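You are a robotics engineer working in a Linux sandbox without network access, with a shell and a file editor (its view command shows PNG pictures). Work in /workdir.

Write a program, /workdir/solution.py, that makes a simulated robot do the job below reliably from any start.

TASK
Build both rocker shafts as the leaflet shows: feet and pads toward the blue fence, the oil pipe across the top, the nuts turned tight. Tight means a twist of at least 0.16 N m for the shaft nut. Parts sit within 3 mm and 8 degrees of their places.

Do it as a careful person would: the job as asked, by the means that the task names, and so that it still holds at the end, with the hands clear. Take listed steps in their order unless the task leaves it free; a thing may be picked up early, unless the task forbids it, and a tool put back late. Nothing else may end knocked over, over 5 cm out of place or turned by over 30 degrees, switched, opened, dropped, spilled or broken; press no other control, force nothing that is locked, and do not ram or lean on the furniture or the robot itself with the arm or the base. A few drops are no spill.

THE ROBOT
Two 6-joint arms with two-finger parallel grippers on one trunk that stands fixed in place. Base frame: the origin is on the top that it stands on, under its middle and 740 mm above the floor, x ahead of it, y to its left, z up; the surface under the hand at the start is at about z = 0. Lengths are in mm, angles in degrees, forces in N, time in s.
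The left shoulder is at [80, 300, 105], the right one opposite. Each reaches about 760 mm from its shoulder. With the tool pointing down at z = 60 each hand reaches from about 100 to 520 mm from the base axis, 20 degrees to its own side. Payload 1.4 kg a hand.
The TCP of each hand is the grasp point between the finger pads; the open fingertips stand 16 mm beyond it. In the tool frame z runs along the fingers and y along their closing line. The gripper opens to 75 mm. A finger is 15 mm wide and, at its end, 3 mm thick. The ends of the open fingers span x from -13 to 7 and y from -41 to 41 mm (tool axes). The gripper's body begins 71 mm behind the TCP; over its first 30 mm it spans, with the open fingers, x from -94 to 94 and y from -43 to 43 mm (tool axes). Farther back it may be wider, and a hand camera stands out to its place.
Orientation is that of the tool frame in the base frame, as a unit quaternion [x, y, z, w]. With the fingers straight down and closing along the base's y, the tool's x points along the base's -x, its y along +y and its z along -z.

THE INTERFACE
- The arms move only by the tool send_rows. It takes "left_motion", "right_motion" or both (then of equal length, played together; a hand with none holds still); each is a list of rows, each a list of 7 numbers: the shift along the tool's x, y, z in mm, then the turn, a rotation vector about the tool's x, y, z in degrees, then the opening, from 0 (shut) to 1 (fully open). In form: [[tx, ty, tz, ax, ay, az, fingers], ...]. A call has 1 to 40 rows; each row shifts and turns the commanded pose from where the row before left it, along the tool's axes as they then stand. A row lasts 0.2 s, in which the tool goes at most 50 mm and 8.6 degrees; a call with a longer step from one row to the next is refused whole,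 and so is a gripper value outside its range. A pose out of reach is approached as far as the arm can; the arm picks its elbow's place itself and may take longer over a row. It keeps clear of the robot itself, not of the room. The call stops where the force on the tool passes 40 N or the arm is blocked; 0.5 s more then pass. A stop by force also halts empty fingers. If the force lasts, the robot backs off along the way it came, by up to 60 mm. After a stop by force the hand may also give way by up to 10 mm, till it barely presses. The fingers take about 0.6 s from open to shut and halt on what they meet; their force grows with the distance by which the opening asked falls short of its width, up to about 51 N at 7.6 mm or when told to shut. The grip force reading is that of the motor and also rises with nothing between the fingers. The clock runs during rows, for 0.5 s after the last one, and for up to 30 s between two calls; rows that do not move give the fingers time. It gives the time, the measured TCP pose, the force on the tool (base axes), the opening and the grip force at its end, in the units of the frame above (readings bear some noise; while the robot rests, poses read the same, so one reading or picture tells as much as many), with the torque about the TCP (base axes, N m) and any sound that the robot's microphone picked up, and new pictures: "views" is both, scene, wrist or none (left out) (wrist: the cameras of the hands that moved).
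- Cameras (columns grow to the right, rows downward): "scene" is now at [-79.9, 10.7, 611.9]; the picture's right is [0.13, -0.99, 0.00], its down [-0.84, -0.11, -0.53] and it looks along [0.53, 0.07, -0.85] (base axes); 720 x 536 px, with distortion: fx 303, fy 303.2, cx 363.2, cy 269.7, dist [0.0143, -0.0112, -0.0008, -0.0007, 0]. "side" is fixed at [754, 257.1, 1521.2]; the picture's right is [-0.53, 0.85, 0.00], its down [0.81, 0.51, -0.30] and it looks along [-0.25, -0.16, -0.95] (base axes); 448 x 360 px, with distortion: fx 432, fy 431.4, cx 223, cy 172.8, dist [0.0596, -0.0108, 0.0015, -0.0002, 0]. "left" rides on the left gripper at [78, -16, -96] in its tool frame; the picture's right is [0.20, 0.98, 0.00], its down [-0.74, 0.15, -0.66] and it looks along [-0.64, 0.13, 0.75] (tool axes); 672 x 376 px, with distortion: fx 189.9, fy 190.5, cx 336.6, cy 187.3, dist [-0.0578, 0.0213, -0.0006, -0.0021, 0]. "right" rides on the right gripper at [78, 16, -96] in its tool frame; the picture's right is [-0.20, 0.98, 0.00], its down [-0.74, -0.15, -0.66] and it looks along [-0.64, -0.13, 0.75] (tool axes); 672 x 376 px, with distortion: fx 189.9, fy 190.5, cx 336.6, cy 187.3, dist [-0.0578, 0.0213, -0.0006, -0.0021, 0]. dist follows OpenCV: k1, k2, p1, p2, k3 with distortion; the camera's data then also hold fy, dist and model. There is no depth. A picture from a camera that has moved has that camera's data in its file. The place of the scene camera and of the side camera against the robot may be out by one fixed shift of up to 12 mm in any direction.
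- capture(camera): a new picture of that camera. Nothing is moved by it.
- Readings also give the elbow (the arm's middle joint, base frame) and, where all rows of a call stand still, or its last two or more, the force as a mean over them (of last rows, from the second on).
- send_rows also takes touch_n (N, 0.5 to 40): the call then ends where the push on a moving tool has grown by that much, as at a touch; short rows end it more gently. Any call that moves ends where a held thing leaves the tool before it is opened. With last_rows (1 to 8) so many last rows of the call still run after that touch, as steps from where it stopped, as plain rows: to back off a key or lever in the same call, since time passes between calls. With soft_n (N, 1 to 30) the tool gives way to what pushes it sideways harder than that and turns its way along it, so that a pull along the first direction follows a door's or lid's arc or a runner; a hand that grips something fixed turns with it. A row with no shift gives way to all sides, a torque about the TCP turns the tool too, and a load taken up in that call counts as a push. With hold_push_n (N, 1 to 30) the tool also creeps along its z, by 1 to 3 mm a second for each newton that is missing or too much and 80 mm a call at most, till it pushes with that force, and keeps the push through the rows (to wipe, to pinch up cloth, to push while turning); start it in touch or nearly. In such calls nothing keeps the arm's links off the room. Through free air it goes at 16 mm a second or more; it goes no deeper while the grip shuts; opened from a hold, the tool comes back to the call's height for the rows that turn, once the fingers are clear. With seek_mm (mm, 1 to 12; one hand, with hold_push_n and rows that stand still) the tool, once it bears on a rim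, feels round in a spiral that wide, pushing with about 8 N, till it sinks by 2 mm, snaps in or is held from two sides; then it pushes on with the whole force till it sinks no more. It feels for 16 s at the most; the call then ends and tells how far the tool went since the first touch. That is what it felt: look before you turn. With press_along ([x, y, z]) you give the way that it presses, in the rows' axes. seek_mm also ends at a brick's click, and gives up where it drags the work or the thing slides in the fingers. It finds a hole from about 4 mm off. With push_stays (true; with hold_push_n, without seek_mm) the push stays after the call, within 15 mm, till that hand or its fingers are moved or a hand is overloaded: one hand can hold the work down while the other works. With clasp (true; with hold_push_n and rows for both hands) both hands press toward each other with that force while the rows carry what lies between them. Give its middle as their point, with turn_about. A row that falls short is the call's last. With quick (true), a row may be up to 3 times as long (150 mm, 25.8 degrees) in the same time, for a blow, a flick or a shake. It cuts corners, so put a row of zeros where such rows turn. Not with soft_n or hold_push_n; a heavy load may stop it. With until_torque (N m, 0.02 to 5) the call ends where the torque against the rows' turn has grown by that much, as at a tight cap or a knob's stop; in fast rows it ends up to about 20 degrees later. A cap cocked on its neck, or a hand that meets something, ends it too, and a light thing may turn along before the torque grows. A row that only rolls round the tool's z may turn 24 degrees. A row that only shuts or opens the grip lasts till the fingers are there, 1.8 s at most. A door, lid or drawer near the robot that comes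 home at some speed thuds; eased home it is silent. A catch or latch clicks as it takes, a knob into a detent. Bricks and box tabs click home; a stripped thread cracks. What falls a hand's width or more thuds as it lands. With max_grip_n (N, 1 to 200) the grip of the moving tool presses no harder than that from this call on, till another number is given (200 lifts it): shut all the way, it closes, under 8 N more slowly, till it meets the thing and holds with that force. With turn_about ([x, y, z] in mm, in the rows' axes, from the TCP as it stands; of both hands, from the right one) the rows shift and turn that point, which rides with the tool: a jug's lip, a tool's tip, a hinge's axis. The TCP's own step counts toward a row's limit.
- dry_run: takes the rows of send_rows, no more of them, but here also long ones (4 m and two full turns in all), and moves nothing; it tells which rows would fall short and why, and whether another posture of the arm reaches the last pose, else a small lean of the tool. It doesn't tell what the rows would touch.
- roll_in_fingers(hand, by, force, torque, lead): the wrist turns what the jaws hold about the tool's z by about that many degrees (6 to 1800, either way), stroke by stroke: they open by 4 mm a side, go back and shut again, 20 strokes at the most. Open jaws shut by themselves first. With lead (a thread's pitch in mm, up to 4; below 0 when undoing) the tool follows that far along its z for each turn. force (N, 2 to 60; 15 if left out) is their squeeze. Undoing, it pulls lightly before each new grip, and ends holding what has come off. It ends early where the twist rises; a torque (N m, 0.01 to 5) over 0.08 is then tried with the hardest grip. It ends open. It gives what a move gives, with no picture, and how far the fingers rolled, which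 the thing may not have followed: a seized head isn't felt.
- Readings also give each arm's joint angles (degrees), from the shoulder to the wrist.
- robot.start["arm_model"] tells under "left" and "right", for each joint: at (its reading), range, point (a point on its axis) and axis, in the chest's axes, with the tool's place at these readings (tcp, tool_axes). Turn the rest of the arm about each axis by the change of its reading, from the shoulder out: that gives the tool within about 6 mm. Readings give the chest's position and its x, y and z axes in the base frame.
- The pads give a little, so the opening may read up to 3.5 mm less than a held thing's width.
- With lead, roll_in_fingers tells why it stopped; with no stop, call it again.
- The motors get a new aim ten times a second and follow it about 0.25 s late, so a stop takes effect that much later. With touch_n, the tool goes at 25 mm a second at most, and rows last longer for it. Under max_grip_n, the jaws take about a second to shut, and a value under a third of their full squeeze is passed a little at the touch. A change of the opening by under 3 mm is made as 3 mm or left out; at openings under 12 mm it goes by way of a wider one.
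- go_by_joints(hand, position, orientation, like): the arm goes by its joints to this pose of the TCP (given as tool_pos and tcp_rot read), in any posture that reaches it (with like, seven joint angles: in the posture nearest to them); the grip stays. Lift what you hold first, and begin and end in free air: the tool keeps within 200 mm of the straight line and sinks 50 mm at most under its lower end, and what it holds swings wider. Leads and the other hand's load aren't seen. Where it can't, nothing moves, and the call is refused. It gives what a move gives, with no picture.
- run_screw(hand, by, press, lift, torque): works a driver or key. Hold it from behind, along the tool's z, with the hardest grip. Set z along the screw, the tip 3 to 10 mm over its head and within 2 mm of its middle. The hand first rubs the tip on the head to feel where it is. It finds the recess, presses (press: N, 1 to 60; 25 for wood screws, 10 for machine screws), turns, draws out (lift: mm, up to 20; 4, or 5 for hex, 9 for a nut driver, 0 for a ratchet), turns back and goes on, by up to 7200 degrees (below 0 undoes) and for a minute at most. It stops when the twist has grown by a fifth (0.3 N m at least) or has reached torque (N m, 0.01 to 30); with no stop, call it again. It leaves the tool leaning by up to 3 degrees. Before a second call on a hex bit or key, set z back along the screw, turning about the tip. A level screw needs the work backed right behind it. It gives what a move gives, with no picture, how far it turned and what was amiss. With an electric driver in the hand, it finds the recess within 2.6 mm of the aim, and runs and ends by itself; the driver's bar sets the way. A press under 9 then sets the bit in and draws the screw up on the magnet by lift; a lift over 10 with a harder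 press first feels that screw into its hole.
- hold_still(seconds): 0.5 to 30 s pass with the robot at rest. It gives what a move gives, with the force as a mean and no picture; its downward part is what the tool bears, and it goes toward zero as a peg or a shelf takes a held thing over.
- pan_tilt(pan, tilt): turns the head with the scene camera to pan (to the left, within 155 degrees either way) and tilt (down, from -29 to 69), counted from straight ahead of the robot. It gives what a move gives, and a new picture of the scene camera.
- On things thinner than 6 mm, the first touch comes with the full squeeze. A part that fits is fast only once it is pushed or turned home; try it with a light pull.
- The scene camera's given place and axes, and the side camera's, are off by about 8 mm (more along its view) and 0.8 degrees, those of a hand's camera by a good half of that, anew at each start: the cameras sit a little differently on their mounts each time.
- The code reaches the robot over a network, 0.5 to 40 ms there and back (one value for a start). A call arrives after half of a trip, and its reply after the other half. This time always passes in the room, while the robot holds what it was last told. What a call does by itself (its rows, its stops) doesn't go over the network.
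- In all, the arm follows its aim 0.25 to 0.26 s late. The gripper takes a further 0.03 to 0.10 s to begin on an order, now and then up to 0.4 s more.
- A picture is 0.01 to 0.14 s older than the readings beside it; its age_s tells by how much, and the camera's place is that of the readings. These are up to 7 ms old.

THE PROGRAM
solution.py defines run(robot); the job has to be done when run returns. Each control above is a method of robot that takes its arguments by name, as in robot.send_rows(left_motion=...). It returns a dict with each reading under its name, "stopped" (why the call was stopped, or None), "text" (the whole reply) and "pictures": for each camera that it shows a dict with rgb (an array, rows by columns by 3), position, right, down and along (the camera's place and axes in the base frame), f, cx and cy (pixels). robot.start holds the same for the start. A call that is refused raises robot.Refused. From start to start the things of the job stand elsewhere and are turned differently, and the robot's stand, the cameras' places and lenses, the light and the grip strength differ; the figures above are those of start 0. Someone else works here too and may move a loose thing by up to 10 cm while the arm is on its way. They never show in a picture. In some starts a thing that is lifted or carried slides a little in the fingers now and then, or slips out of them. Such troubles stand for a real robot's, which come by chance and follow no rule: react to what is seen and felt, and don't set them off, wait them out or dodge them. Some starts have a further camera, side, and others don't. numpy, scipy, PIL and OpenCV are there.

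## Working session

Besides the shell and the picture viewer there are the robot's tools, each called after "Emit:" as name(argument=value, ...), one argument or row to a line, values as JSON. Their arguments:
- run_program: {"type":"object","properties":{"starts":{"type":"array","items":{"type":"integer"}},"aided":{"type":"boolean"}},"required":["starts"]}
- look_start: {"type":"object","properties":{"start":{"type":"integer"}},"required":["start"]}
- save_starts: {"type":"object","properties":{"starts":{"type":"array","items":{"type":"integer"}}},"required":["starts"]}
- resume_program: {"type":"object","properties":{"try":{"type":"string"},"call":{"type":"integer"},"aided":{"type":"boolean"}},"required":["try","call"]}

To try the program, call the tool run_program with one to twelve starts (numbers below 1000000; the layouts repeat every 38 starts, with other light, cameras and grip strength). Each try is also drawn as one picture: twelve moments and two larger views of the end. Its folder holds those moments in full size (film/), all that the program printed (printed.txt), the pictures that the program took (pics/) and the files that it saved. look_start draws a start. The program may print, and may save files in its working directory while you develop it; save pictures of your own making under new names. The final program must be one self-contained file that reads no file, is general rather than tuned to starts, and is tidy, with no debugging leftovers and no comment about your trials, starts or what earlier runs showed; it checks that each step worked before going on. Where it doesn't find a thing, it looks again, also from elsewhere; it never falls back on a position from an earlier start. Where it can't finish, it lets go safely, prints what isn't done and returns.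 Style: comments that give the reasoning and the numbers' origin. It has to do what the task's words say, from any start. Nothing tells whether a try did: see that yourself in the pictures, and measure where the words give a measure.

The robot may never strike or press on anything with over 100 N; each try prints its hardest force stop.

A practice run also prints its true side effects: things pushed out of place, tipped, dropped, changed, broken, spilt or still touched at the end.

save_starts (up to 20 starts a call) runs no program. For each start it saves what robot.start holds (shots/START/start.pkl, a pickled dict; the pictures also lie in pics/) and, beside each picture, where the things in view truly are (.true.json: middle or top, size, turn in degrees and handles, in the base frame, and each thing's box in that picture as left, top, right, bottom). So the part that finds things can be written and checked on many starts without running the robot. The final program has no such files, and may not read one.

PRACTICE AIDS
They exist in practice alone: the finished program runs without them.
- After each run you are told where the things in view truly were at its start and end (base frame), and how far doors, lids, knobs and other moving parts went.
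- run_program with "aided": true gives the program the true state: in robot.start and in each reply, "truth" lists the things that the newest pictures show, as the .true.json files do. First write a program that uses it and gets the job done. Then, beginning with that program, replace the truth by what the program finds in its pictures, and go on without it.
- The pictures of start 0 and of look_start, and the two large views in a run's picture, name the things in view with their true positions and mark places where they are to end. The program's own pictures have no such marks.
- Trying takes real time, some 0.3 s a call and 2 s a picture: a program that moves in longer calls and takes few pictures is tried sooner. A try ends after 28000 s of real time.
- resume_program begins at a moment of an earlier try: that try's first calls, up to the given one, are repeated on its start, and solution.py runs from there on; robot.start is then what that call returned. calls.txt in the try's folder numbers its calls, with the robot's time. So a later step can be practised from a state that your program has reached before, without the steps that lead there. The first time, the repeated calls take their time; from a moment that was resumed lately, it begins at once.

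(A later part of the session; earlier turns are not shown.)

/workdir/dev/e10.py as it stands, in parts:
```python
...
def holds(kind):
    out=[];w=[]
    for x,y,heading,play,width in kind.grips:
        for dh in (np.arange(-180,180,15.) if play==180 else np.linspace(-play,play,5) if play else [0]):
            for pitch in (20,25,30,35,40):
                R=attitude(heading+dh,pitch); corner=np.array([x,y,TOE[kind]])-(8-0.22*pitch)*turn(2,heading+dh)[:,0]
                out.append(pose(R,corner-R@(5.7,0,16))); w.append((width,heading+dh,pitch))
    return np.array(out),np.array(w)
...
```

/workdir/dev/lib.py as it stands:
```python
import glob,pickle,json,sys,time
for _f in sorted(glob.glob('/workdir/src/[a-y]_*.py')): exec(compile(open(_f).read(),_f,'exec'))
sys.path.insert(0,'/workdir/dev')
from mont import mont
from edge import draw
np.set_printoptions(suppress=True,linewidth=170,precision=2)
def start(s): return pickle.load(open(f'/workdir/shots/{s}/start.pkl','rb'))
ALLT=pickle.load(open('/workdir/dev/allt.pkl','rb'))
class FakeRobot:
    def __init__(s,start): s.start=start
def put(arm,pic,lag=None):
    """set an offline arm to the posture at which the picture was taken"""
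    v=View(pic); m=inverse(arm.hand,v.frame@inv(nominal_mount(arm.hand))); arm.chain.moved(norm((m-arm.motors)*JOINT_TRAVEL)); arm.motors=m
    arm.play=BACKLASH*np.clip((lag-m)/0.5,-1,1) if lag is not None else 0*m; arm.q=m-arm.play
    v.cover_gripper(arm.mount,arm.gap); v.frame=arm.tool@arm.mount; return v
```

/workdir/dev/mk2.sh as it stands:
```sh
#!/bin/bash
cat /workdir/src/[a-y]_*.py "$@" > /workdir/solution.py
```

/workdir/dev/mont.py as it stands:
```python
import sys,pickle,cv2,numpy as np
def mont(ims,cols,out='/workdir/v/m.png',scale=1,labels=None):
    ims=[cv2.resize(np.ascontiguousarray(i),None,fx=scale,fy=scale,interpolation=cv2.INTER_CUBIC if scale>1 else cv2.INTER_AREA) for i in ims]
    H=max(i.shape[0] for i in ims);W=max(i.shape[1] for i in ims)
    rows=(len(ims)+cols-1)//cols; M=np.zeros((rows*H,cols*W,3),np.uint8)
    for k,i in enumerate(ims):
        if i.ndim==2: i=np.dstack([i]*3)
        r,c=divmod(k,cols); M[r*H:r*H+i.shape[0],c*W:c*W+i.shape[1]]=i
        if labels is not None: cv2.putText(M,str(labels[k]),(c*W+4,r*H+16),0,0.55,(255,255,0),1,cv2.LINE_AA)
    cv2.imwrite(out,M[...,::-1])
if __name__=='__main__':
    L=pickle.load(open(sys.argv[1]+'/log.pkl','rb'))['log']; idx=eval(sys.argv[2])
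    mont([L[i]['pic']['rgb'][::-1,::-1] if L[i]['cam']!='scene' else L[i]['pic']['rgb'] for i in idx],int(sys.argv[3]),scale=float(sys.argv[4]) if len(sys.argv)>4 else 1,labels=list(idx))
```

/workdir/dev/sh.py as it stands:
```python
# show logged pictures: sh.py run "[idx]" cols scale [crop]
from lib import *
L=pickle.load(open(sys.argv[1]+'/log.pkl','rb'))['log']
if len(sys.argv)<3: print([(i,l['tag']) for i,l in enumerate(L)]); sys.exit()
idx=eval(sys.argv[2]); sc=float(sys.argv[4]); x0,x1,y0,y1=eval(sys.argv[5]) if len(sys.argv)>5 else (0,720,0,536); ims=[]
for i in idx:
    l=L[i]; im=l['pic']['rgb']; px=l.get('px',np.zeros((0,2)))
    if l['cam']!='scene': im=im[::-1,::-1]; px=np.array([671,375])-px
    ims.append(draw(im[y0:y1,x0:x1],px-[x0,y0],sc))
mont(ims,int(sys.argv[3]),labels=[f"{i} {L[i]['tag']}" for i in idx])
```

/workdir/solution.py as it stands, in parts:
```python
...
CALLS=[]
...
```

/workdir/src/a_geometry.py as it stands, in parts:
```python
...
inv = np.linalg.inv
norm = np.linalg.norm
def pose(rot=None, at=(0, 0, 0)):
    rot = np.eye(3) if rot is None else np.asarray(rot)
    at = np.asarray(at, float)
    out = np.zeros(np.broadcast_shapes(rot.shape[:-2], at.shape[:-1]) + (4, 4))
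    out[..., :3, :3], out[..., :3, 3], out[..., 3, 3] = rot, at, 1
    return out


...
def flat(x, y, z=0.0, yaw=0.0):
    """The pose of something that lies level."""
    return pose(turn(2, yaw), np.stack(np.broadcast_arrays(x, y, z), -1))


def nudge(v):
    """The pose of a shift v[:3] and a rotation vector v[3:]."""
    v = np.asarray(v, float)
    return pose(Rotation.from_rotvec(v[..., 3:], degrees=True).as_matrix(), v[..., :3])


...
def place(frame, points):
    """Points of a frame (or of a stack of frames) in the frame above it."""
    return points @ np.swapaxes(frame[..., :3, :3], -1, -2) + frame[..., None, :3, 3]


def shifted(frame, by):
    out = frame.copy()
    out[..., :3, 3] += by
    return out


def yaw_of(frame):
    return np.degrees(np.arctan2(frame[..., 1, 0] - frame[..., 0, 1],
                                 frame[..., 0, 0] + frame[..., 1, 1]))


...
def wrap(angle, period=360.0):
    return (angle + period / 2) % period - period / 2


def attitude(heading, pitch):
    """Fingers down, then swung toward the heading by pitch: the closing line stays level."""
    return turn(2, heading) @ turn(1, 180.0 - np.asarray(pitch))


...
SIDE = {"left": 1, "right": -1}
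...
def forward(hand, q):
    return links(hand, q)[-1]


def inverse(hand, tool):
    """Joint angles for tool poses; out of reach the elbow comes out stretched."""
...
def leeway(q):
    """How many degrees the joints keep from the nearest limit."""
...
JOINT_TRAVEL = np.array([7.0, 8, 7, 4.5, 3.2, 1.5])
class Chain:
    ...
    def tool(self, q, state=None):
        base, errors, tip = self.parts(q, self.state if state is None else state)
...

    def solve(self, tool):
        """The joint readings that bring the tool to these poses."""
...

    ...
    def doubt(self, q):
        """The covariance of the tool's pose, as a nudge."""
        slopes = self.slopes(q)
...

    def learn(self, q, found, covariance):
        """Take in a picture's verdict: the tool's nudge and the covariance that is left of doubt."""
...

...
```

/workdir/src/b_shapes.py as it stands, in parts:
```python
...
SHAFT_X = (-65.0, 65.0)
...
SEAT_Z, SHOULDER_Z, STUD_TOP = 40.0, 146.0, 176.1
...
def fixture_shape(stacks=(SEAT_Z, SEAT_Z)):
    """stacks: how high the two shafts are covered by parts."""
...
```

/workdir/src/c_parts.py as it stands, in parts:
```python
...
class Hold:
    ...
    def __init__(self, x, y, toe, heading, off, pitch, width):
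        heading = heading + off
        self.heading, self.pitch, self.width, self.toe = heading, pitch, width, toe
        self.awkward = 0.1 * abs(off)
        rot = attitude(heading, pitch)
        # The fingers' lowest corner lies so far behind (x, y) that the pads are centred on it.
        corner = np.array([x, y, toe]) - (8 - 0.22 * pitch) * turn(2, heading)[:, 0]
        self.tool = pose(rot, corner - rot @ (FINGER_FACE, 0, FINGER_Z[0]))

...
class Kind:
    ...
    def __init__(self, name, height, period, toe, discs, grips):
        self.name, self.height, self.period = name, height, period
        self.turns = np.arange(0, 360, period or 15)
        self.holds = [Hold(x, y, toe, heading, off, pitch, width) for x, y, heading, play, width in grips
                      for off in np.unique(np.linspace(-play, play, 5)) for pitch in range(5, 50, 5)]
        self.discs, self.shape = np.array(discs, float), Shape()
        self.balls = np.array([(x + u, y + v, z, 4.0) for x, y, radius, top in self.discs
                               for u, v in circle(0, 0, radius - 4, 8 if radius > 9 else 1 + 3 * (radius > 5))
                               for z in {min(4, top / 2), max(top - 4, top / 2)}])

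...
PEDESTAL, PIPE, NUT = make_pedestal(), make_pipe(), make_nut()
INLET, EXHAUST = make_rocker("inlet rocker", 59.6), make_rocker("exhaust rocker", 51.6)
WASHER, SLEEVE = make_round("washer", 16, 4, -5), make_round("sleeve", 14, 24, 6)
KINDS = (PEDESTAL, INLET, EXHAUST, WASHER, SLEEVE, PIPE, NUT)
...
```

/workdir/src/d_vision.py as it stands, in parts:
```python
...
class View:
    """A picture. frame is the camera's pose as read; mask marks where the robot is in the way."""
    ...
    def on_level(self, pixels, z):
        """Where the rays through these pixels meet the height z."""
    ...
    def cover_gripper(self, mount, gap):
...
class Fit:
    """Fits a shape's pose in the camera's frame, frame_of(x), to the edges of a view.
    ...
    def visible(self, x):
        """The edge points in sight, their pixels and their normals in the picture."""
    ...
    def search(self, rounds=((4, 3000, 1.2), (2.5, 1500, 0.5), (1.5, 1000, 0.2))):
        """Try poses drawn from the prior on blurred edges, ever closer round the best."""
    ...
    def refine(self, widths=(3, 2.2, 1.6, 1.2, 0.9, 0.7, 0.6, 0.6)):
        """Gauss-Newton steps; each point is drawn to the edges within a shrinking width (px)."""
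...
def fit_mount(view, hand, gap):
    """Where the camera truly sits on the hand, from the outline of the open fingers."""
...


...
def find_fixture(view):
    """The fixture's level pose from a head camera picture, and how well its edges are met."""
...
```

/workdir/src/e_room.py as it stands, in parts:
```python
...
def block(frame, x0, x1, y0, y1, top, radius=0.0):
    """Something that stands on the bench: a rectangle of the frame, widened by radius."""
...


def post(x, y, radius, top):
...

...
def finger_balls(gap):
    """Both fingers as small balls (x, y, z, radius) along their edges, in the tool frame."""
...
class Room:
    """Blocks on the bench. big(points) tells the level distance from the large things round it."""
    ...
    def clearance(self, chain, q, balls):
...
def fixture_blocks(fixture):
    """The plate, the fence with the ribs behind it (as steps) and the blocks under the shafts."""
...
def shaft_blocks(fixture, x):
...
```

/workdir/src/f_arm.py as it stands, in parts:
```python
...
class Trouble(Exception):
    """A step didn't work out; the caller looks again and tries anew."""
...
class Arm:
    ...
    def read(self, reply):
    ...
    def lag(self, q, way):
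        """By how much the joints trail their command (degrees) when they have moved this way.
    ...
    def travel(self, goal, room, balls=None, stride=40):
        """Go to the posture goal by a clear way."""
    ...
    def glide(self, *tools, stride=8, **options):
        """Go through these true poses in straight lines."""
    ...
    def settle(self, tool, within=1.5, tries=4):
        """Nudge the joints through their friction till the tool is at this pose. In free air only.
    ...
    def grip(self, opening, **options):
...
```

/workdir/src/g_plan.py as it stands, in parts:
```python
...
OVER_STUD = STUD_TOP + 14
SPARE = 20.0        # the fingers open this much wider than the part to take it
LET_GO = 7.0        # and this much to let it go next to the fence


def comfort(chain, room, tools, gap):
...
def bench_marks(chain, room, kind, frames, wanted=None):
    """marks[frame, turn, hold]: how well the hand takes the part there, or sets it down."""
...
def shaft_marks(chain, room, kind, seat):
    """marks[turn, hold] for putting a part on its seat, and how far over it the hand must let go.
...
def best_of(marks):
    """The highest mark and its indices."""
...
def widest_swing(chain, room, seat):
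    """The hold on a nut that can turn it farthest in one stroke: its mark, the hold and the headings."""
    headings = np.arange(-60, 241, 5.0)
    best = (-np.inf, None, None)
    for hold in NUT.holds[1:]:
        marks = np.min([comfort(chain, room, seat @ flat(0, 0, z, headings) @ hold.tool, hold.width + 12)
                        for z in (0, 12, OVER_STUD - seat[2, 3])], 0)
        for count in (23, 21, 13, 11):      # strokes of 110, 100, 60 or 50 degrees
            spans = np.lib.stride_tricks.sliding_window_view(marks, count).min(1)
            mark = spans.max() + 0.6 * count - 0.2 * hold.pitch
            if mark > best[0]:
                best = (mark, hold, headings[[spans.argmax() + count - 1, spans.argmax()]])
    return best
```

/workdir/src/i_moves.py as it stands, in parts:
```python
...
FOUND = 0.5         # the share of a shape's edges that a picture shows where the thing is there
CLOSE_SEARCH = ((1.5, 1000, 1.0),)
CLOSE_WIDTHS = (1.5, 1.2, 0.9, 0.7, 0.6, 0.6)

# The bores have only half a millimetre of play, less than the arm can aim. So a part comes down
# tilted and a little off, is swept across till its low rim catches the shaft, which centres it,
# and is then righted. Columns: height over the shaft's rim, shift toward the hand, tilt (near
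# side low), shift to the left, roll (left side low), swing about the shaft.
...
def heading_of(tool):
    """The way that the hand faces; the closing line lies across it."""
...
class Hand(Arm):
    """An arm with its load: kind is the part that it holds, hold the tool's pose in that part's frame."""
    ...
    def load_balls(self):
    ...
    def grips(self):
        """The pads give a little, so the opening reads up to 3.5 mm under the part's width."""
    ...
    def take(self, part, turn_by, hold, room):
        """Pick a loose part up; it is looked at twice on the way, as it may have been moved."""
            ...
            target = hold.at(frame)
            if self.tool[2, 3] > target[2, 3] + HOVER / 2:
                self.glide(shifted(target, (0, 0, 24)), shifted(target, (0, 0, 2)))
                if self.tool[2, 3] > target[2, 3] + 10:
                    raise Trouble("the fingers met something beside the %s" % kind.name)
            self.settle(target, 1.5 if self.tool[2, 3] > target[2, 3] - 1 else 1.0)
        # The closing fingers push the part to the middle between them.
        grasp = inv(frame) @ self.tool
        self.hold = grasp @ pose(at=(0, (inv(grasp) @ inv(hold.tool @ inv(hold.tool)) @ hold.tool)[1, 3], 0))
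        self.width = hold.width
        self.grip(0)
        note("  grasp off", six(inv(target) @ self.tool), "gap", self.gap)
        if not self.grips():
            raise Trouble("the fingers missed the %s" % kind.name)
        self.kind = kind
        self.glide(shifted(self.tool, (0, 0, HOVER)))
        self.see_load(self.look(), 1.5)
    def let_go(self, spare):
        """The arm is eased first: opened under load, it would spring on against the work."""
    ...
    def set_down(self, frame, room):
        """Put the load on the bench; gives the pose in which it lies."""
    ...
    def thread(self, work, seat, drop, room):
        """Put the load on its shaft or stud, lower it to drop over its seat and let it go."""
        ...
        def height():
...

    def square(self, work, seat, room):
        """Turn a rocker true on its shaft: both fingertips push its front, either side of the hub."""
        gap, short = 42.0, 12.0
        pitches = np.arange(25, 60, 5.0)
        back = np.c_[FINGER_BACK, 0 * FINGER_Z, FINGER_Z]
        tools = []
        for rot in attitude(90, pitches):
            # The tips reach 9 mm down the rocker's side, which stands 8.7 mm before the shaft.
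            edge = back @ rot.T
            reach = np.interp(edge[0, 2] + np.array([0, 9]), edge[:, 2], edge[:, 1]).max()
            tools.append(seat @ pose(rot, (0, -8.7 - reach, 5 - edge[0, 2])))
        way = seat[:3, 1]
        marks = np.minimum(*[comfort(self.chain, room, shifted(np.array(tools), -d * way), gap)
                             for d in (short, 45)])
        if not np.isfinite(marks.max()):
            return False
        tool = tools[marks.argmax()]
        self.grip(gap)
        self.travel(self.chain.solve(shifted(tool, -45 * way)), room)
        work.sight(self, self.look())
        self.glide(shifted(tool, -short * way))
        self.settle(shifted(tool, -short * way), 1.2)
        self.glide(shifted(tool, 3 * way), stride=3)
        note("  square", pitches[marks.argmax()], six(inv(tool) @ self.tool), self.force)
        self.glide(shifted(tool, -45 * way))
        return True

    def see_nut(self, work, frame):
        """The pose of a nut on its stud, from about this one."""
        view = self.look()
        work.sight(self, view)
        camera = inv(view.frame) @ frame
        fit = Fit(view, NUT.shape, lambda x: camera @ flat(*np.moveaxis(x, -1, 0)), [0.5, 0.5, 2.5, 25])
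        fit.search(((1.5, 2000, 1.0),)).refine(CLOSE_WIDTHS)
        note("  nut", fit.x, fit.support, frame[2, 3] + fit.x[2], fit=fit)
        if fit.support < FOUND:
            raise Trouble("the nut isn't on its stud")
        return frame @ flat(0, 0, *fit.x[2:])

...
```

```bash
cd /workdir; python3 - <<'EOF'
p='/workdir/src/c_parts.py'; s=open(p).read()
s=s.replace('''self.heading, self.pitch, self.width, self.toe = heading, pitch, width, toe
''','''self.pitch, self.width, self.toe, self.middle = pitch, width, toe, np.array([x, y, toe + 6, 1])
''')
s=s.replace('''        self.turns = np.arange(0, 360, period or 15)
''','''        self.middle = max(height / 2, toe + 5)
        self.turns = np.arange(0, 360, period or 15)
''')
open(p,'w').write(s)
p='/workdir/src/i_moves.py'; s=open(p).read()
s=s.replace('''(inv(grasp) @ inv(hold.tool @ inv(hold.tool)) @ hold.tool)[1, 3], 0))''','''(inv(grasp) @ hold.middle)[1], 0))''')
i=s.index('    def see_nut(')
s=s[:i]+'''    def see_nut(self, work, frame, spread):
        """The pose of a nut on its stud, from about this one; spread is that of its height."""
        view = self.look()
        work.sight(self, view)
        camera = inv(view.frame) @ frame
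        fit = Fit(view, NUT.shape, lambda x: camera @ flat(*np.moveaxis(x, -1, 0)), [0.5, 0.5, spread, 25])
        fit.search(((1.5, 3000, 1.0),)).refine(CLOSE_WIDTHS)
        note("  nut", fit.x, fit.support, frame[2, 3] + fit.x[2], fit=fit)
        if fit.support < FOUND:
            raise Trouble("the nut isn't on its stud")
        return frame @ flat(0, 0, *fit.x[2:])

    def tighten(self, work, seat, hold, headings, room):
        """Run a nut down in strokes and turn it tight. Gives the twist.

        The wrist can't point straight down at this height, so the whole hand swings round the stud.
        """
        first, last = headings
        self.width, friction = hold.width, 0.15

        def at(z, heading):
            return seat @ flat(0, 0, z - seat[2, 3], heading) @ hold.tool

        def heading():
            return wrap(heading_of(inv(seat) @ self.tool) - 90) + 90

        def swing(z, to, **options):
            return self.glide(*[at(z, h) for h in np.linspace(
                heading(), to, int(abs(to - heading()) / 10) + 2)[1:]], **options)

        def close_on(z, to):
            swing(z, to, stride=45)
            self.settle(at(z, to), 2, 2)
            self.grip(0)
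            if not self.grips():
                raise Trouble("the fingers missed the nut")

        self.grip(hold.width + NUT_SPARE)
        self.travel(self.chain.solve(at(OVER_STUD, first)), room)
        nut = self.see_nut(work, shifted(seat, (0, 0, 8)), 5)
        self.glide(at(nut[2, 3], first))
        for stroke in range(70):
            # A free nut is turned square by the closing fingers, so any heading will do for it.
            close_on(nut[2, 3], first)
            met = swing(nut[2, 3] - 1.5, last, stride=45, until_torque=0.22)
            note("  stroke", stroke, heading(), self.torque, met, self.gap)
            friction = friction if met else self.torque[2]
            self.let_go(NUT_SPARE)
            nut = shifted(nut, (0, 0, -THREAD_PITCH * (first - heading()) / 360))
            if met or stroke % 4 == 0:
                nut = self.see_nut(work, nut, 2)
            if not met or nut[2, 3] > seat[2, 3] + NUT_HOME:
                continue
            # That stop lets the arm spring back, which may loosen the nut. So the last bit is done
            # slowly, from a fresh grip on the flats, and the arm is only eased after it.
            close_on(nut[2, 3], first + 10 - (first + 10 - yaw_of(inv(seat) @ nut)) % 60)
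            for by in (2, 3.5, 5, 6.5, 8, 10, 12):
                swing(nut[2, 3], max(heading() - by, last - 10), stride=6)
                twist = self.torque[2] - friction
                note("  tight", by, heading(), self.torque, self.gap)
                if twist > 2 * TIGHT:
                    break
            self.let_go(NUT_SPARE)
            if twist > 2 * TIGHT:
                self.glide(at(OVER_STUD, heading()), stride=12)
                return twist
        raise Trouble("the nut doesn't come home")
'''
s=s.replace('''CLOSE_WIDTHS = (1.5, 1.2, 0.9, 0.7, 0.6, 0.6)
''','''CLOSE_WIDTHS = (1.5, 1.2, 0.9, 0.7, 0.6, 0.6)
TIGHT = 0.16        # N m, as asked; twice that is applied, since the reading is a rough one
THREAD_PITCH = 1.75     # an M12 thread: the nut is 19 mm across its flats
NUT_HOME = 5.0      # a nut that stops higher than this over the pipe is merely stuck
''')
open(p,'w').write(s)
p='/workdir/src/g_plan.py'; s=open(p).read()
s=s.replace('''LET_GO = 7.0        # and this much to let it go next to the fence
''','''LET_GO = 7.0        # and this much to let it go next to the fence
NUT_SPARE = 12.0    # and this much to swing round a nut's corners
''').replace("hold.width + 12)","hold.width + NUT_SPARE)")
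open(p,'w').write(s)
EOF
cat > src/j_job.py <<'EOF'


# ----------------------------------------------------------------------------
# The job.
# ----------------------------------------------------------------------------
# The leaflet's steps, each for the IN and the EX shaft.
LAYERS = [(PEDESTAL, PEDESTAL), (WASHER, WASHER), (INLET, EXHAUST), (SLEEVE, SLEEVE),
          (INLET, EXHAUST), (WASHER, WASHER), (PEDESTAL, PEDESTAL), (PIPE,), (NUT, NUT)]
PARK = np.array([100.0, -10, 100, 85, 0, 0])    # the left arm's: upright and turned aside
ASKEW = 3.0         # a rocker that is turned by more is set true; 8 degrees are allowed
GOOD = 12.0         # a mark from which a part is taken straight to its shaft


class Work:
    """The fixture, and the parts that are on it so far."""

    def __init__(self, fixture):
        self.fixture, self.fitted, self.tops = fixture, [], [SEAT_Z, SEAT_Z]

    def seat(self, kind, shaft):
        return self.fixture @ flat(0 if kind is PIPE else SHAFT_X[shaft], 0, self.tops[shaft])

    def add(self, kind, shaft):
        self.fitted.append(Part(kind, self.seat(kind, shaft)))
        for k in (0, 1) if kind is PIPE else (shaft,):
            self.tops[k] += kind.height

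    def blocks(self):
        return (fixture_blocks(self.fixture) + [b for x in SHAFT_X for b in shaft_blocks(self.fixture, x)]
                + [b for part in self.fitted for b in part.kind.blocks(part.frame)])

    def blockers(self, frame, without=None):
        return [(part.kind.shape, inv(frame) @ part.frame) for part in self.fitted if part is not without]

    def sight(self, arm, view, search=((2, 800, 1.0),)):
        """Correct the arm by the fixture's edges in a picture of its camera."""
        blockers = self.blockers(self.fixture)
        if arm.kind is not None:
            blockers.append((arm.kind.shape, inv(self.fixture) @ arm.part))
        fit = arm.sight(view, fixture_shape(self.tops), self.fixture, blockers=blockers, search=search)
        note("  fixture", fit.x[:6], fit.support, fit.count, fit=fit)
        if fit.support > FOUND and fit.count > 40:
            arm.learn(fit)

    def measure(self, view, part):
        """Fit a part that should be on its seat: x, y, z and yaw."""
        camera = inv(view.frame) @ part.frame
        blockers = self.blockers(part.frame, part) + [(fixture_shape(), inv(part.frame) @ self.fixture)]
        fit = Fit(view, part.kind.shape, lambda x: camera @ flat(*np.moveaxis(x, -1, 0)),
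                  [0.7, 0.7, 1, 9 if part.kind in (INLET, EXHAUST) else 1], blockers)
        fit.search(CLOSE_SEARCH).refine(CLOSE_WIDTHS)
        note("  seated", part.kind.name, fit.x, fit.support, fit.count, fit=fit)
        return fit


class Job:
    def __init__(self, robot):
        self.robot = robot
        self.arms = {hand: Hand(robot, hand) for hand in SIDE}
        self.work, self.bench, self.busy = None, None, None

    def room(self, without=None):
        """What is there to keep clear of."""
        return Room(self.work.blocks() + [b for part in self.bench.parts if part is not without
                                          for b in part.kind.blocks(part.frame)], self.bench.big)

    def airspace(self):
        """The room for travelling: loose parts may have been moved, so all the bench is kept clear of."""
        return Room(self.work.blocks() + [post(0, 0, 2000, 28)], self.bench.big)

    def park(self, arm):
        arm.travel(PARK * [SIDE[arm.hand], 1, 1, 1, 1, 1], self.airspace(), arm.load_balls())
        arm.command = None      # a stop of the other arm resets this one's command too

    def use(self, arm):
        """One arm works at a time."""
        if self.busy not in (None, arm):
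            self.park(self.busy)
        self.busy = arm
        return arm

    def free_spots(self, kind, without, count):
        """Poses on the bench with room all round for a part of this kind."""
        draw = np.random.default_rng(len(self.work.fitted))
        spots = np.c_[draw.uniform(120, 520, 2000), draw.uniform(-450, 450, 2000), np.zeros(2000),
                      np.full(2000, (norm(kind.discs[:, :2], axis=1) + kind.discs[:, 2]).max())]
        gaps = self.room(without).gaps(spots, bench=False)
        spots = spots[(gaps > 22) & self.bench.is_bare(spots)][:count]
        return flat(*spots[:, :3].T, draw.uniform(0, 360, len(spots)))

    def plan(self, kind, seat):
        """The best way to get a part of this kind onto the seat.

        Gives the loose part, the arm, the turn that it takes the part by, the hold, and either the
        pose on the shaft with the drop, or a place on the bench from where it can be taken better.
        """
        parts = [part for part in self.bench.parts if part.kind is kind]
        if not parts:
            raise Trouble("no %s is in sight" % kind.name)
        arms = list(self.arms.values())
        shaft = {arm: shaft_marks(arm.chain, self.room(), kind, seat) for arm in arms}
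        source = {(part, arm): bench_marks(arm.chain, self.room(part), kind, part.frame[None])[0]
                  for part in parts for arm in arms}
        best = (-np.inf, None)
        for (part, arm), marks in source.items():
            mark, k = best_of(marks.max(0) + shaft[arm][0].max(0) + (arm is self.busy))
            i = shaft[arm][0][:, k].argmax()
            if mark > best[0]:
                best = (mark, (part, arm, kind.turns[marks[:, k].argmax()], kind.holds[k],
                               seat @ flat(0, 0, 0, kind.turns[i]), shaft[arm][1][i, k]))
        ideal = 25 + max(marks.max() for marks, _ in shaft.values())
        note("plan", kind.name, "direct", best[0], "ideal", ideal)
        for part in parts if best[0] < ideal - GOOD else ():
            room, spots = self.room(part), self.free_spots(kind, part, 150 if len(kind.turns) < 3 else 40)
            onward = np.max([(bench_marks(arm.chain, room, kind, spots, shaft[arm][0].max(0))
                              + shaft[arm][0].max(0)).max((1, 2)) for arm in arms], 0)
            spots, onward = spots[np.argsort(-onward)[:30]], -np.sort(-onward)[:30]
            for arm in arms:
                taken = source[part, arm]
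                marks = np.minimum(bench_marks(arm.chain, room, kind, spots, taken.max(0)), taken.max(0))
                mark, spot, i, k = best_of(np.minimum(marks + ideal - 25, onward[:, None, None])
                                           + 0.1 * (marks + onward[:, None, None]) - 5 - GOOD / 2)
                if mark > best[0]:
                    best = (mark, (part, arm, kind.turns[taken[:, k].argmax()], kind.holds[k],
                                   spots[spot] @ flat(0, 0, 0, kind.turns[i]), None))
        if best[1] is None:
            raise Trouble("no %s can be reached" % kind.name)
        note("  chosen", best[0], best[1][1].hand, best[1][0].frame[:2, 3], "pitch", best[1][3].pitch,
             "heading", heading_of(best[1][3].tool), "to", best[1][4][:2, 3], yaw_of(best[1][4]), "drop", best[1][5])
        return best[1]

    def fit(self, kind, shaft):
        """One step of the leaflet."""
        for _ in range(3):
            part, arm, turn_by, hold, goal, drop = self.plan(kind, self.work.seat(kind, shaft))
            self.use(arm).take(part, turn_by, hold, self.airspace())
            self.bench.parts.remove(part)
            if drop is not None:
                break
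            self.bench.parts.append(Part(kind, arm.set_down(goal, self.airspace())))
        else:
            raise Trouble("the %s can't be got into a good grip" % kind.name)
        arm.thread(self.work, goal, drop, self.airspace())
        if kind is NUT:
            seat = self.work.seat(kind, shaft)
            ways = {arm: widest_swing(arm.chain, self.room(), seat) for arm in self.arms.values()}
            arm = max(ways, key=lambda arm: ways[arm][0])
            note("  swing", arm.hand, ways[arm][0], ways[arm][1].pitch, ways[arm][2])
            twist = self.use(arm).tighten(self.work, seat, *ways[arm][1:], self.airspace())
            print("nut turned tight with %.2f N m" % twist)
        self.work.add(kind, shaft)
        part = self.work.fitted[-1]
        for _ in range(3):
            view = arm.look()
            self.work.sight(arm, view)
            fit = self.work.measure(view, part)
            if kind not in (INLET, EXHAUST) or abs(fit.x[3]) < ASKEW:
                break
            arm.square(self.work, part.frame, self.room(), self.airspace())
EOF
python3 - <<'EOF'
p='/workdir/src/i_moves.py'; s=open(p).read()
s=s.replace("def square(self, work, seat, room):","def square(self, work, seat, room, airspace):").replace("shifted(tool, -45 * way)), room)","shifted(tool, -45 * way)), airspace)")
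open(p,'w').write(s)
EOF
cat > src/h_find.py <<'EOF'


class Part:
    def __init__(self, kind, frame):
        self.kind, self.frame = kind, frame
EOF
cat > dev/h.py <<'EOF'

# ---- dev harness
import pickle,time,io
np.set_printoptions(suppress=True,linewidth=200,precision=1)
LOG=[]; CALLS=[]; NOTES=[]; SNAP={}
def note(*a,fit=None):
    s=' '.join('%.2f'%x if isinstance(x,(float,np.floating)) else str(x) for x in a)
    NOTES.append('%4d p%-3d %s'%(CALLS[-1]['n'] if CALLS else 0,len(LOG)-1,s))
    if fit is not None and hasattr(fit.view,'log'):
        l=fit.view.log; l['px']=np.vstack([l.get('px',np.zeros((0,2))),fit.visible(fit.x)[1]]); l['tag']=(l['tag']+' '+str(a[0]).strip())[:28]
def look(self):
    p=self.robot.capture(camera=self.hand)['pictures'][self.hand]
    v=View(p); v.cover_gripper(self.mount,self.gap); v.frame=self.tool@self.mount
    p=dict(p); p['jpg']=cv2.imencode('.webp',p.pop('rgb'),[cv2.IMWRITE_WEBP_QUALITY,101])[1]
    LOG.append(dict(cam=self.hand,h=self.hand,tag='',pic=p,frame=v.frame.copy(),mount=self.mount,gap=self.gap,q=self.q.copy(),n=CALLS[-1]['n'],
       chain=dict(vars(self.chain)),kind=self.kind and self.kind.name,hold=self.hold)); v.log=LOG[-1]
    return v
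Arm.look=look
class Spy:
    def __init__(s,robot,n=0): s.r=robot; s.start=robot.start; s.Refused=robot.Refused; s.n=n
    def __getattr__(s,name):
        def call(**k):
            out=getattr(s.r,name)(**k); s.n+=name!='dry_run'
            CALLS.append(dict(n=s.n,name=name,args=k,out={a:b for a,b in out.items() if a!='pictures'}))
            if out.get('stopped'): note('STOP',out['stopped'])
            if 'scene' in out.get('pictures',{}): LOG.append(dict(cam='scene',tag='scene',pic=out['pictures']['scene'],n=s.n))
            return out
        return call
_send=Arm.send
def send(self,commands,**o):
    try: return _send(self,commands,**o)
    finally: CALLS[-1].update(h=self.hand,cmds=np.array(commands),motors=self.motors.copy(),tool=self.tool)
Arm.send=send
CLS=lambda:{k:v for k,v in globals().items() if isinstance(v,type) and v.__module__==Arm.__module__}
def freeze(o):
    if isinstance(o,Kind): return ('@kind',o.name)
    if isinstance(o,Spy): return ('@robot',)
    if type(o).__name__ in CLS(): return ('@obj',type(o).__name__,id(o),{k:freeze(v) for k,v in vars(o).items()})
    if isinstance(o,list): return [freeze(x) for x in o]
    if isinstance(o,dict): return {k:freeze(v) for k,v in o.items()}
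    return o.copy() if isinstance(o,np.ndarray) else o
def thaw(o,robot,seen):
    if isinstance(o,tuple) and o and isinstance(o[0],str) and o[0][:1]=='@':
        if o[0]=='@kind': return [k for k in KINDS if k.name==o[1]][0]
        if o[0]=='@robot': return robot
        if o[2] not in seen: seen[o[2]]=x=object.__new__(CLS()[o[1]]); vars(x).update({k:thaw(v,robot,seen) for k,v in o[3].items()})
        return seen[o[2]]
    if isinstance(o,list): return [thaw(x,robot,seen) for x in o]
    if isinstance(o,dict): return {k:thaw(v,robot,seen) for k,v in o.items()}
    return o
def snap(job): SNAP[job.robot.n]=freeze(job); note('SNAP',job.robot.n,len(job.work.fitted))
def restore(robot,run,n):
    job=thaw(pickle.load(open('/workdir/runs/%s/log.pkl'%run,'rb'))['snap'][n],Spy(robot,n),{})
    for a in job.arms.values(): a.command=None
    return job
def save(**k):
    pickle.dump(dict(log=LOG,calls=CALLS,snap=SNAP,**k),open('log.pkl','wb')); open('notes.txt','w').write('\n'.join(NOTES)+'\n')
def calibrate(job,arm,n=5):
    F=job.work.fixture; room=job.airspace()
    rng=np.random.default_rng(1); N=8000
    T=pose(attitude(yaw_of(F)+90+rng.uniform(-110,110,N),rng.uniform(0,55,N)),place(F,np.c_[rng.uniform(-300,300,N),rng.uniform(-260,40,N),rng.uniform(80,290,N)]))
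    q=arm.chain.solve(T); ok=leeway(q)>5; T,q=T[ok],q[ok]; C=T@arm.mount
    P=place(inv(C)@F,np.array([[x,y,z] for x in(-120,0,110) for y,z in((-40,10),(31,145),(31,10),(0,80))],float)); u,v=P[...,0]/P[...,2],P[...,1]/P[...,2]
    vis=((P[...,2]>20)&(np.abs(u)<1.6)&(np.abs(v)<0.92)&~((v>-0.05)&(np.abs(u)<0.7))).mean(1)
    ok=(vis>0.65)&(norm(P.mean(1),axis=1)<330)&(place(inv(F),C[:,:3,3])[:,1]<10); q=q[ok]
    q=q[room.clearance(arm.chain,q,finger_balls(75))>45][:120]
    for k in range(n):
        i=np.argmax([np.trace(arm.chain.doubt(x)[:3,:3]) for x in q]) if k else np.argmin(norm((q-np.median(q,0))*JOINT_TRAVEL,axis=1))
        job.use(arm).travel(q[i],room)
        job.work.sight(arm,arm.look(),((6,4000,1.2),(4,2000,0.5),(2.5,1500,0.25),(1.5,1000,0.1)) if k==0 else ((3,1000,1.2),(1.5,600,0.4)))
EOF
cat > dev/e13.py <<'EOF'
class Stub:
    big=None
    def is_bare(s,spots): return spots[:,0]>0
def stage0():
    c=lambda k,x,y,yaw,z=0,o=(0,0):Part(k,flat(x-4,y-5,z,yaw)@flat(-o[0],-o[1]))
    return [c(PEDESTAL,134,-130,-16,0,(0,6.2)),c(WASHER,450,-127,0,12),c(INLET,592,-18,168,0,(-8,1)),c(SLEEVE,536,-386,0),c(INLET,264,412,99,0,(-8,1)),c(WASHER,450,-189,0,12),c(PEDESTAL,183,-224,-79,0,(0,6.2)),c(PEDESTAL,553,-175,27,0,(0,6.2)),
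      c(WASHER,450,-251,0,12),c(EXHAUST,99,154,36,0,(-4,1)),c(SLEEVE,372,-162,0),c(EXHAUST,279,248,47,0,(-4,1)),c(WASHER,450,-313,0,12),c(PEDESTAL,282,-332,-14,0,(0,6.2)),c(PIPE,170,-12,139),c(NUT,523,48,-31),c(NUT,490,105,0)]
def setup(robot):
    job=Job(Spy(robot)); F,sup=find_fixture(View(robot.start['pictures']['scene'])); job.work=Work(F); job.bench=Stub(); job.bench.parts=stage0()
    for h,a in job.arms.items(): a.mount,_=fit_mount(View(robot.start['pictures'][h]),h,75)
    return job
_blocks=Work.blocks
Work.blocks=lambda s:_blocks(s)+[block(s.fixture,-700,-150,200,400,300),block(s.fixture,380,900,300,500,130)]
STEPS=[(k,i) for layer in LAYERS for i,k in enumerate(layer)]
RESUME=None
def run(robot):
    try:
        if RESUME: job=restore(robot,*RESUME)
        else:
            job=setup(robot)
            for a in job.arms.values(): job.park(a)
            for a in job.arms.values(): calibrate(job,a)
        for kind,shaft in STEPS[len(job.work.fitted):]:
            snap(job); job.fit(kind,shaft)
    finally: save()
EOF
cat > dev/t11.py <<'EOF'
from lib import *
exec(open('/workdir/dev/h.py').read()); exec(open('/workdir/dev/e13.py').read())
L=pickle.load(open('/workdir/runs/017_start0/log.pkl','rb'))['log'][11]; v=View(L['pic']); v.frame=L['frame']
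print(v.on_level([(671-(170+(812-528)/1.6),375-(60+420/1.6))],15))
job=setup(FakeRobot(start(0)))
for kind,shaft in STEPS:
    t=time.time(); seat=job.work.seat(kind,shaft)
    for k in range(3):
        part,arm,tb,hold,goal,drop=job.plan(kind,seat); job.bench.parts.remove(part); job.busy=arm
        if drop is not None: break
        job.bench.parts.append(Part(kind,goal))
    if kind is NUT: note([(a.hand,w[0],w[1] and w[1].pitch,w[2]) for a in job.arms.values() for w in [widest_swing(a.chain,job.room(),seat)]])
    job.work.add(kind,shaft); note('time',time.time()-t)
print('\n'.join(NOTES))
EOF
cd dev; python3 t11.py
```

```text
[[459.2 108.   15. ]]Traceback (most recent call last):
  File "/workdir/dev/t11.py", line 5, in <module>
    job=setup(FakeRobot(start(0)))
  File "<string>", line 9, in setup
  File "<string>", line 20, in __init__
AttributeError: 'FakeRobot' object has no attribute 'Refused'
```

```bash
cd /workdir/dev; sed -i 's/^class FakeRobot:/class FakeRobot:\n    Refused=Exception/' lib.py; sed -i 's/c(NUT,490,105,0)/c(NUT,463,113,0)/' e13.py; python3 t11.py | cut -c11-
```

```text
8.   15. ]]Traceback (most recent call last):
  File "/workdir/dev/t11.py", line 9, in <module>
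    part,arm,tb,hold,goal,drop=job.plan(kind,seat); job.bench.parts.remove(part); job.busy=arm
                               ~~~~~~~~^^^^^^^^^^^
  File "/workdir/src/j_job.py", line 112, in plan
    note("plan", kind.name, "direct", best[0], "ideal", ideal)
    ^^^^
NameError: name 'note' is not defined. Did you mean: 'None'?
```

```bash
cd /workdir/dev; sed -i 's/^from lib import \*/exec(open("\/workdir\/dev\/lib.py").read())/' t11.py; python3 t11.py | cut -c11-
```

```text
8.   15. ]]
plan pedestal direct -inf ideal 18.98
  chosen 12.37 left [ 128.3 -141. ] pitch 25 heading -90.00 to [387.2 401.4] -169.61 drop None
plan pedestal direct 19.98 ideal 18.98
  chosen 19.98 left [387.2 401.4] pitch 25 heading 90.00 to [351.7 113.1] -89.17 drop 42.10
time 10.23
plan pedestal direct 17.48 ideal 18.48
  chosen 17.48 right [ 276.5 -343. ] pitch 35 heading 85.00 to [353.6 -16.9] -89.17 drop 34.10
time 2.07
plan washer direct 21.98 ideal 21.48
  chosen 21.98 right [ 446. -132.] pitch 40 heading -0.00 to [351.7 113.1] 15.83 drop 16.10
time 0.92
plan washer direct 22.48 ideal 21.48
  chosen 22.48 right [ 446. -194.] pitch 25 heading -0.00 to [353.6 -16.9] 15.83 drop 32.10
time 0.90
plan inlet rocker direct 14.73 ideal 20.48
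  chosen 14.73 left [259.7 415.1] pitch 30 heading 12.50 to [351.7 113.1] -89.17 drop 48.10
time 1.16
plan exhaust rocker direct 13.38 ideal 22.98
  chosen 13.38 left [278.5 245.2] pitch 30 heading 12.50 to [353.6 -16.9] -89.17 drop 48.10
time 1.51
plan sleeve direct 29.00 ideal 29.50
  chosen 29.00 left [ 368. -167.] pitch 30 heading -0.00 to [351.7 113.1] -29.17 drop 0.00
time 0.76
plan sleeve direct 28.00 ideal 28.00
  chosen 28.00 right [ 532. -391.] pitch 30 heading -0.00 to [353.6 -16.9] 15.83 drop 0.00
time 0.70
plan inlet rocker direct -inf ideal 28.00
  chosen 18.61 right [580.4 -20.4] pitch 40 heading 180.00 to [ 306.7 -174.1] -112.14 drop None
plan inlet rocker direct 25.50 ideal 28.00
  chosen 25.50 left [ 306.7 -174.1] pitch 30 heading 25.00 to [351.7 113.1] -89.17 drop 0.00
time 1.99
plan exhaust rocker direct -inf ideal 28.00
  chosen 19.55 left [ 98.8 150.5] pitch 5 heading -0.00 to [314.  431.1] 37.89 drop None
plan exhaust rocker direct 26.50 ideal 28.00
  chosen 26.50 left [314.  431.1] pitch 30 heading 25.00 to [353.6 -16.9] -89.17 drop 0.00
time 2.76
plan washer direct 26.50 ideal 29.50
  chosen 26.50 right [ 446. -256.] pitch 35 heading -0.00 to [351.7 113.1] 60.83 drop 0.00
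time 0.77
plan washer direct 30.50 ideal 29.50
  chosen 30.50 right [ 446. -318.] pitch 25 heading -0.00 to [353.6 -16.9] 45.83 drop 0.00
time 0.77
plan pedestal direct -inf ideal 29.50
  chosen 23.95 right [ 551.8 -185.5] pitch 20 heading -0.00 to [ 148.5 -125.6] 132.58 drop None
plan pedestal direct 29.50 ideal 29.50
  chosen 29.50 left [ 148.5 -125.6] pitch 25 heading 90.00 to [351.7 113.1] -89.17 drop 0.00
time 5.20
plan pedestal direct 13.11 ideal 28.00
  chosen 20.37 left [ 172.9 -230.2] pitch 40 heading -0.00 to [ 288.5 -238. ] -48.70 drop None
plan pedestal direct 27.50 ideal 28.00
  chosen 27.50 right [ 288.5 -238. ] pitch 30 heading 95.00 to [353.6 -16.9] -89.17 drop 0.00
time 3.28
plan pipe direct 27.32 ideal 26.50
  chosen 27.32 right [166. -17.] pitch 35 heading -0.00 to [352.7  48.1] 90.83 drop 0.00
time 0.16
plan nut direct 26.50 ideal 30.71
  chosen 26.50 left [519.  43.] pitch 35 heading -0.00 to [351.7 113.1] -29.17 drop 0.00
[('left', np.float64(29.099041748046872), 30, array([110.,   0.])), ('right', np.float64(21.097773361206055), 40, array([165., 105.]))]
time 0.54
plan nut direct 20.64 ideal 29.50
  chosen 20.64 left [459. 108.] pitch 30 heading -0.00 to [353.6 -16.9] -29.17 drop 0.00
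[('left', np.float64(24.534412097930904), 35, array([ 95., -15.])), ('right', np.float64(27.968950440977068), 35, array([190.,  80.]))]
time 0.49
```

```bash
cd /workdir; dev/mk2.sh dev/h.py dev/e13.py; python3 - <<'EOF'
p='/workdir/dev/sh.py'; s=open(p).read()
s=s.replace("im=l['pic']['rgb'];","im=unpack(l)['pic']['rgb'];")
open(p,'w').write(s)
open('/workdir/dev/lib.py','a').write('''
def unpack(l):
    if 'jpg' in l['pic'] and 'rgb' not in l['pic']: l['pic']['rgb']=cv2.imdecode(l['pic']['jpg'],1)
    return l
def logview(l):
    v=View(unpack(l)['pic'])
    if l['cam']!='scene': v.cover_gripper(l['mount'],l['gap']); v.frame=l['frame']
    return v
def note(*a,fit=None): pass
''')
EOF
```

```text
(no output)
```

Emit:
run_program(
  starts=[0],
)

```text
start 0: the program crashed; ended at 93 s after 40 calls; force stops 0; side effects: rs pedestal0 is still touched; picture: runs/019_start0/film.png
truly, at the start (base frame, mm): shaft pedestal middle [134.0, -130.0, 11.0], turned -16.0 degrees; thrust washer middle [450.0, -127.0, 14.0], turned -90.0 degrees; inlet rocker middle [592.0, -18.0, 8.0], turned 168.0 degrees; spacer sleeve middle [536.0, -386.0, 12.0], turned -102.0 degrees; inlet rocker middle [264.0, 412.0, 8.0], turned 99.0 degrees; thrust washer middle [450.0, -189.0, 14.0], turned -90.0 degrees; shaft pedestal middle [183.0, -224.0, 11.0], turned -79.0 degrees; shaft pedestal middle [553.0, -175.0, 11.0], turned 27.0 degrees; thrust washer middle [450.0, -251.0, 14.0], turned -90.0 degrees; exhaust rocker middle [99.0, 154.0, 8.0], turned 36.0 degrees; spacer sleeve middle [372.0, -162.0, 12.0], turned 86.0 degrees; exhaust rocker middle [279.0, 248.0, 8.0], turned 47.0 degrees; thrust washer middle [450.0, -313.0, 14.0], turned -90.0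 degrees; shaft pedestal middle [282.0, -332.0, 11.0], turned -14.0 degrees; oil pipe middle [170.0, -12.0, 12.0], turned 139.0 degrees; shaft nut middle [523.0, 48.0, 8.0], turned -61.0 degrees
truly, at the end (base frame, mm): shaft pedestal middle [134.0, -130.0, 55.0], turned -16.0 degrees; thrust washer middle [450.0, -127.0, 14.0], turned -90.0 degrees; inlet rocker middle [592.0, -18.0, 8.0], turned 168.0 degrees; spacer sleeve middle [536.0, -386.0, 12.0], turned -102.0 degrees; inlet rocker middle [264.0, 412.0, 8.0], turned 99.0 degrees; thrust washer middle [450.0, -189.0, 14.0], turned -90.0 degrees; shaft pedestal middle [183.0, -224.0, 11.0], turned -79.0 degrees; shaft pedestal middle [553.0, -175.0, 11.0], turned 27.0 degrees; thrust washer middle [450.0, -251.0, 14.0], turned -90.0 degrees; exhaust rocker middle [99.0, 154.0, 8.0], turned 36.0 degrees; spacer sleeve middle [372.0, -162.0, 12.0], turned 86.0 degrees; exhaust rocker middle [279.0, 248.0, 8.0], turned 47.0 degrees; shaft pedestal middle [282.0, -332.0, 11.0], turned -14.0 degrees; oil pipe middle [170.0, -12.0, 12.0], turned 139.0 degrees; shaft nut middle [523.0, 48.0, 8.0], turned -61.0 degrees; shaft nut middle [470.0, 107.0, 8.0], turned -52.0 degrees
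Traceback (most recent call last):
  File "solution.py", line 1721, in run
    snap(job); job.fit(kind,shaft)
               ~~~~~~~^^^^^^^^^^^^
  File "solution.py", line 1604, in fit
    self.use(arm).take(part, turn_by, hold, self.airspace())
    ~~~~~~~~~~~~~~~~~~^^^^^^^^^^^^^^^^^^^^^^^^^^^^^^^^^^^^^^
  File "solution.py", line 1296, in take
    self.see_load(self.look(), 1.5)
    ~~~~~~~~~~~~~^^^^^^^^^^^^^^^^^^
  File "solution.py", line 1260, in see_load
    fit = fits[fits[1].support > fits[0].support + 0.08]     # it has slid in the fingers
          ~~~~^^^^^^^^^^^^^^^^^^^^^^^^^^^^^^^^^^^^^^^^^^
TypeError: list indices must be integers or slices, not numpy.bool
```

```bash
cd /workdir; sed -i 's/fit = fits\[fits\[1\].support > fits\[0\].support + 0.08\]     # it has slid in the fingers/fit = fits[int(fits[1].support > fits[0].support + 0.08)]    # it may have slid in the fingers/' src/i_moves.py
cat > dev/sim.py <<'EOF'
# kinematic stand-in for the robot: no physics, no pictures
class Sim:
    class Refused(Exception): pass
    def __init__(s,st):
        s.start=st; s.job=None; s.t=0; s.strokes=0; s.rows=0; s.pics=0; s.gap={h:75. for h in SIDE}
        s.m={h:inverse(h,pose(Rotation.from_quat(st[h+'_tcp_rot']).as_matrix(),st[h+'_tool_pos'])) for h in SIDE}; s.c={h:forward(h,s.m[h]) for h in SIDE}
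    def reply(s,stopped=None):
        o=dict(stopped=stopped,clock=s.t,text='',pictures={})
        for h in SIDE:
            T=forward(h,s.m[h]); o.update({h+'_tool_pos':T[:3,3],h+'_tcp_rot':Rotation.from_matrix(T[:3,:3]).as_quat(),h+'_finger_gap':s.gap[h],h+'_wrist_force':[0,0,0],h+'_wrist_torque':[0,0,0.6 if s.strokes>=19 else 0.1]})
        return o
    def go_by_joints(s,hand,position,orientation,like): s.c[hand]=pose(Rotation.from_quat(orientation).as_matrix(),position); s.t+=0.7; return s.reply()
    def send_rows(s,until_torque=None,**k):
        for h in SIDE:
            a=s.job.arms[h]
            for r in k.get(h+'_motion',()):
                assert norm(r[:3])<=50 and norm(r[3:6])<=8.6 and 0<=r[6]<=1,r
                s.c[h]=s.c[h]@nudge(r[:6]); c=inverse(h,s.c[h]); s.m[h]=np.clip(s.m[h],c-a.lag(c,np.ones(6)),c-a.lag(c,-np.ones(6))); s.gap[h]=r[6]*75 if r[6] else a.width-1; s.t+=0.2; s.rows+=1
        s.t+=0.5
        if until_torque:
            s.strokes=s.strokes%19+1
            if s.strokes==19: return s.reply('torque')
        return s.reply()
    def capture(s,camera): s.pics+=1; return dict(pictures={camera:s.start['pictures'][camera]})
def blind():
    Fit.search=lambda s,*a,**k:s
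    def refine(s,*a,**k):
        s.support,s.count=0.8,100
        return s
    Fit.refine=refine
    V=View(start(0)['pictures']['left'])
    def look(s): s.robot.r.pics+=1; V.frame=s.tool@s.mount; return V
    Arm.look=look
    def see_nut(s,work,frame,spread): return shifted(frame,(0,0,5)) if spread>4 else shifted(frame,(0,0,158-frame[2,3])) if s.robot.r.strokes>=19 else frame
    Hand.see_nut=see_nut
EOF
cat > dev/t12.py <<'EOF'
exec(open("/workdir/dev/lib.py").read())
for f in ('h','e13','sim'): exec(compile(open(f'/workdir/dev/{f}.py').read(),f+'.py','exec'))
r=Sim(start(0)); job=r.job=setup(r); blind()
try:
    for a in job.arms.values(): job.park(a)
    for a in job.arms.values(): calibrate(job,a)
    for kind,shaft in STEPS:
        job.fit(kind,shaft)
        if kind in(INLET,EXHAUST): print(job.busy.square(job.work,job.work.fitted[-1].frame,job.room(),job.airspace()))
finally: open('notes.txt','w').write('\n'.join(NOTES)); print(r.t,job.robot.n,r.rows,r.pics)
EOF
cd dev; time python3 t12.py; tail -5 notes.txt
```

```text
True
True
True
True
nut turned tight with 0.50 N m
nut turned tight with 0.50 N m
1293.6000000001225 552 5010 136
 543 p-1  STOP torque
 544 p-1    stroke 18 80.00 [0.  0.  0.6] True 18
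 549 p-1    tight 2 177.96 [0.  0.  0.6] 18
 552 p-1    fixture [0. 0. 0. 0. 0. 0.] 0.80 100
 552 p-1    seated nut [0. 0. 0. 0.] 0.80 100
real	0m51.538s
user	0m51.749s
sys	0m0.167s
```

```bash
cd /workdir; sed -i 's/c(NUT,463,113,0)/c(NUT,470,107,-22)/' dev/e13.py; dev/mk2.sh dev/h.py dev/e13.py
```

```text
(no output)
```

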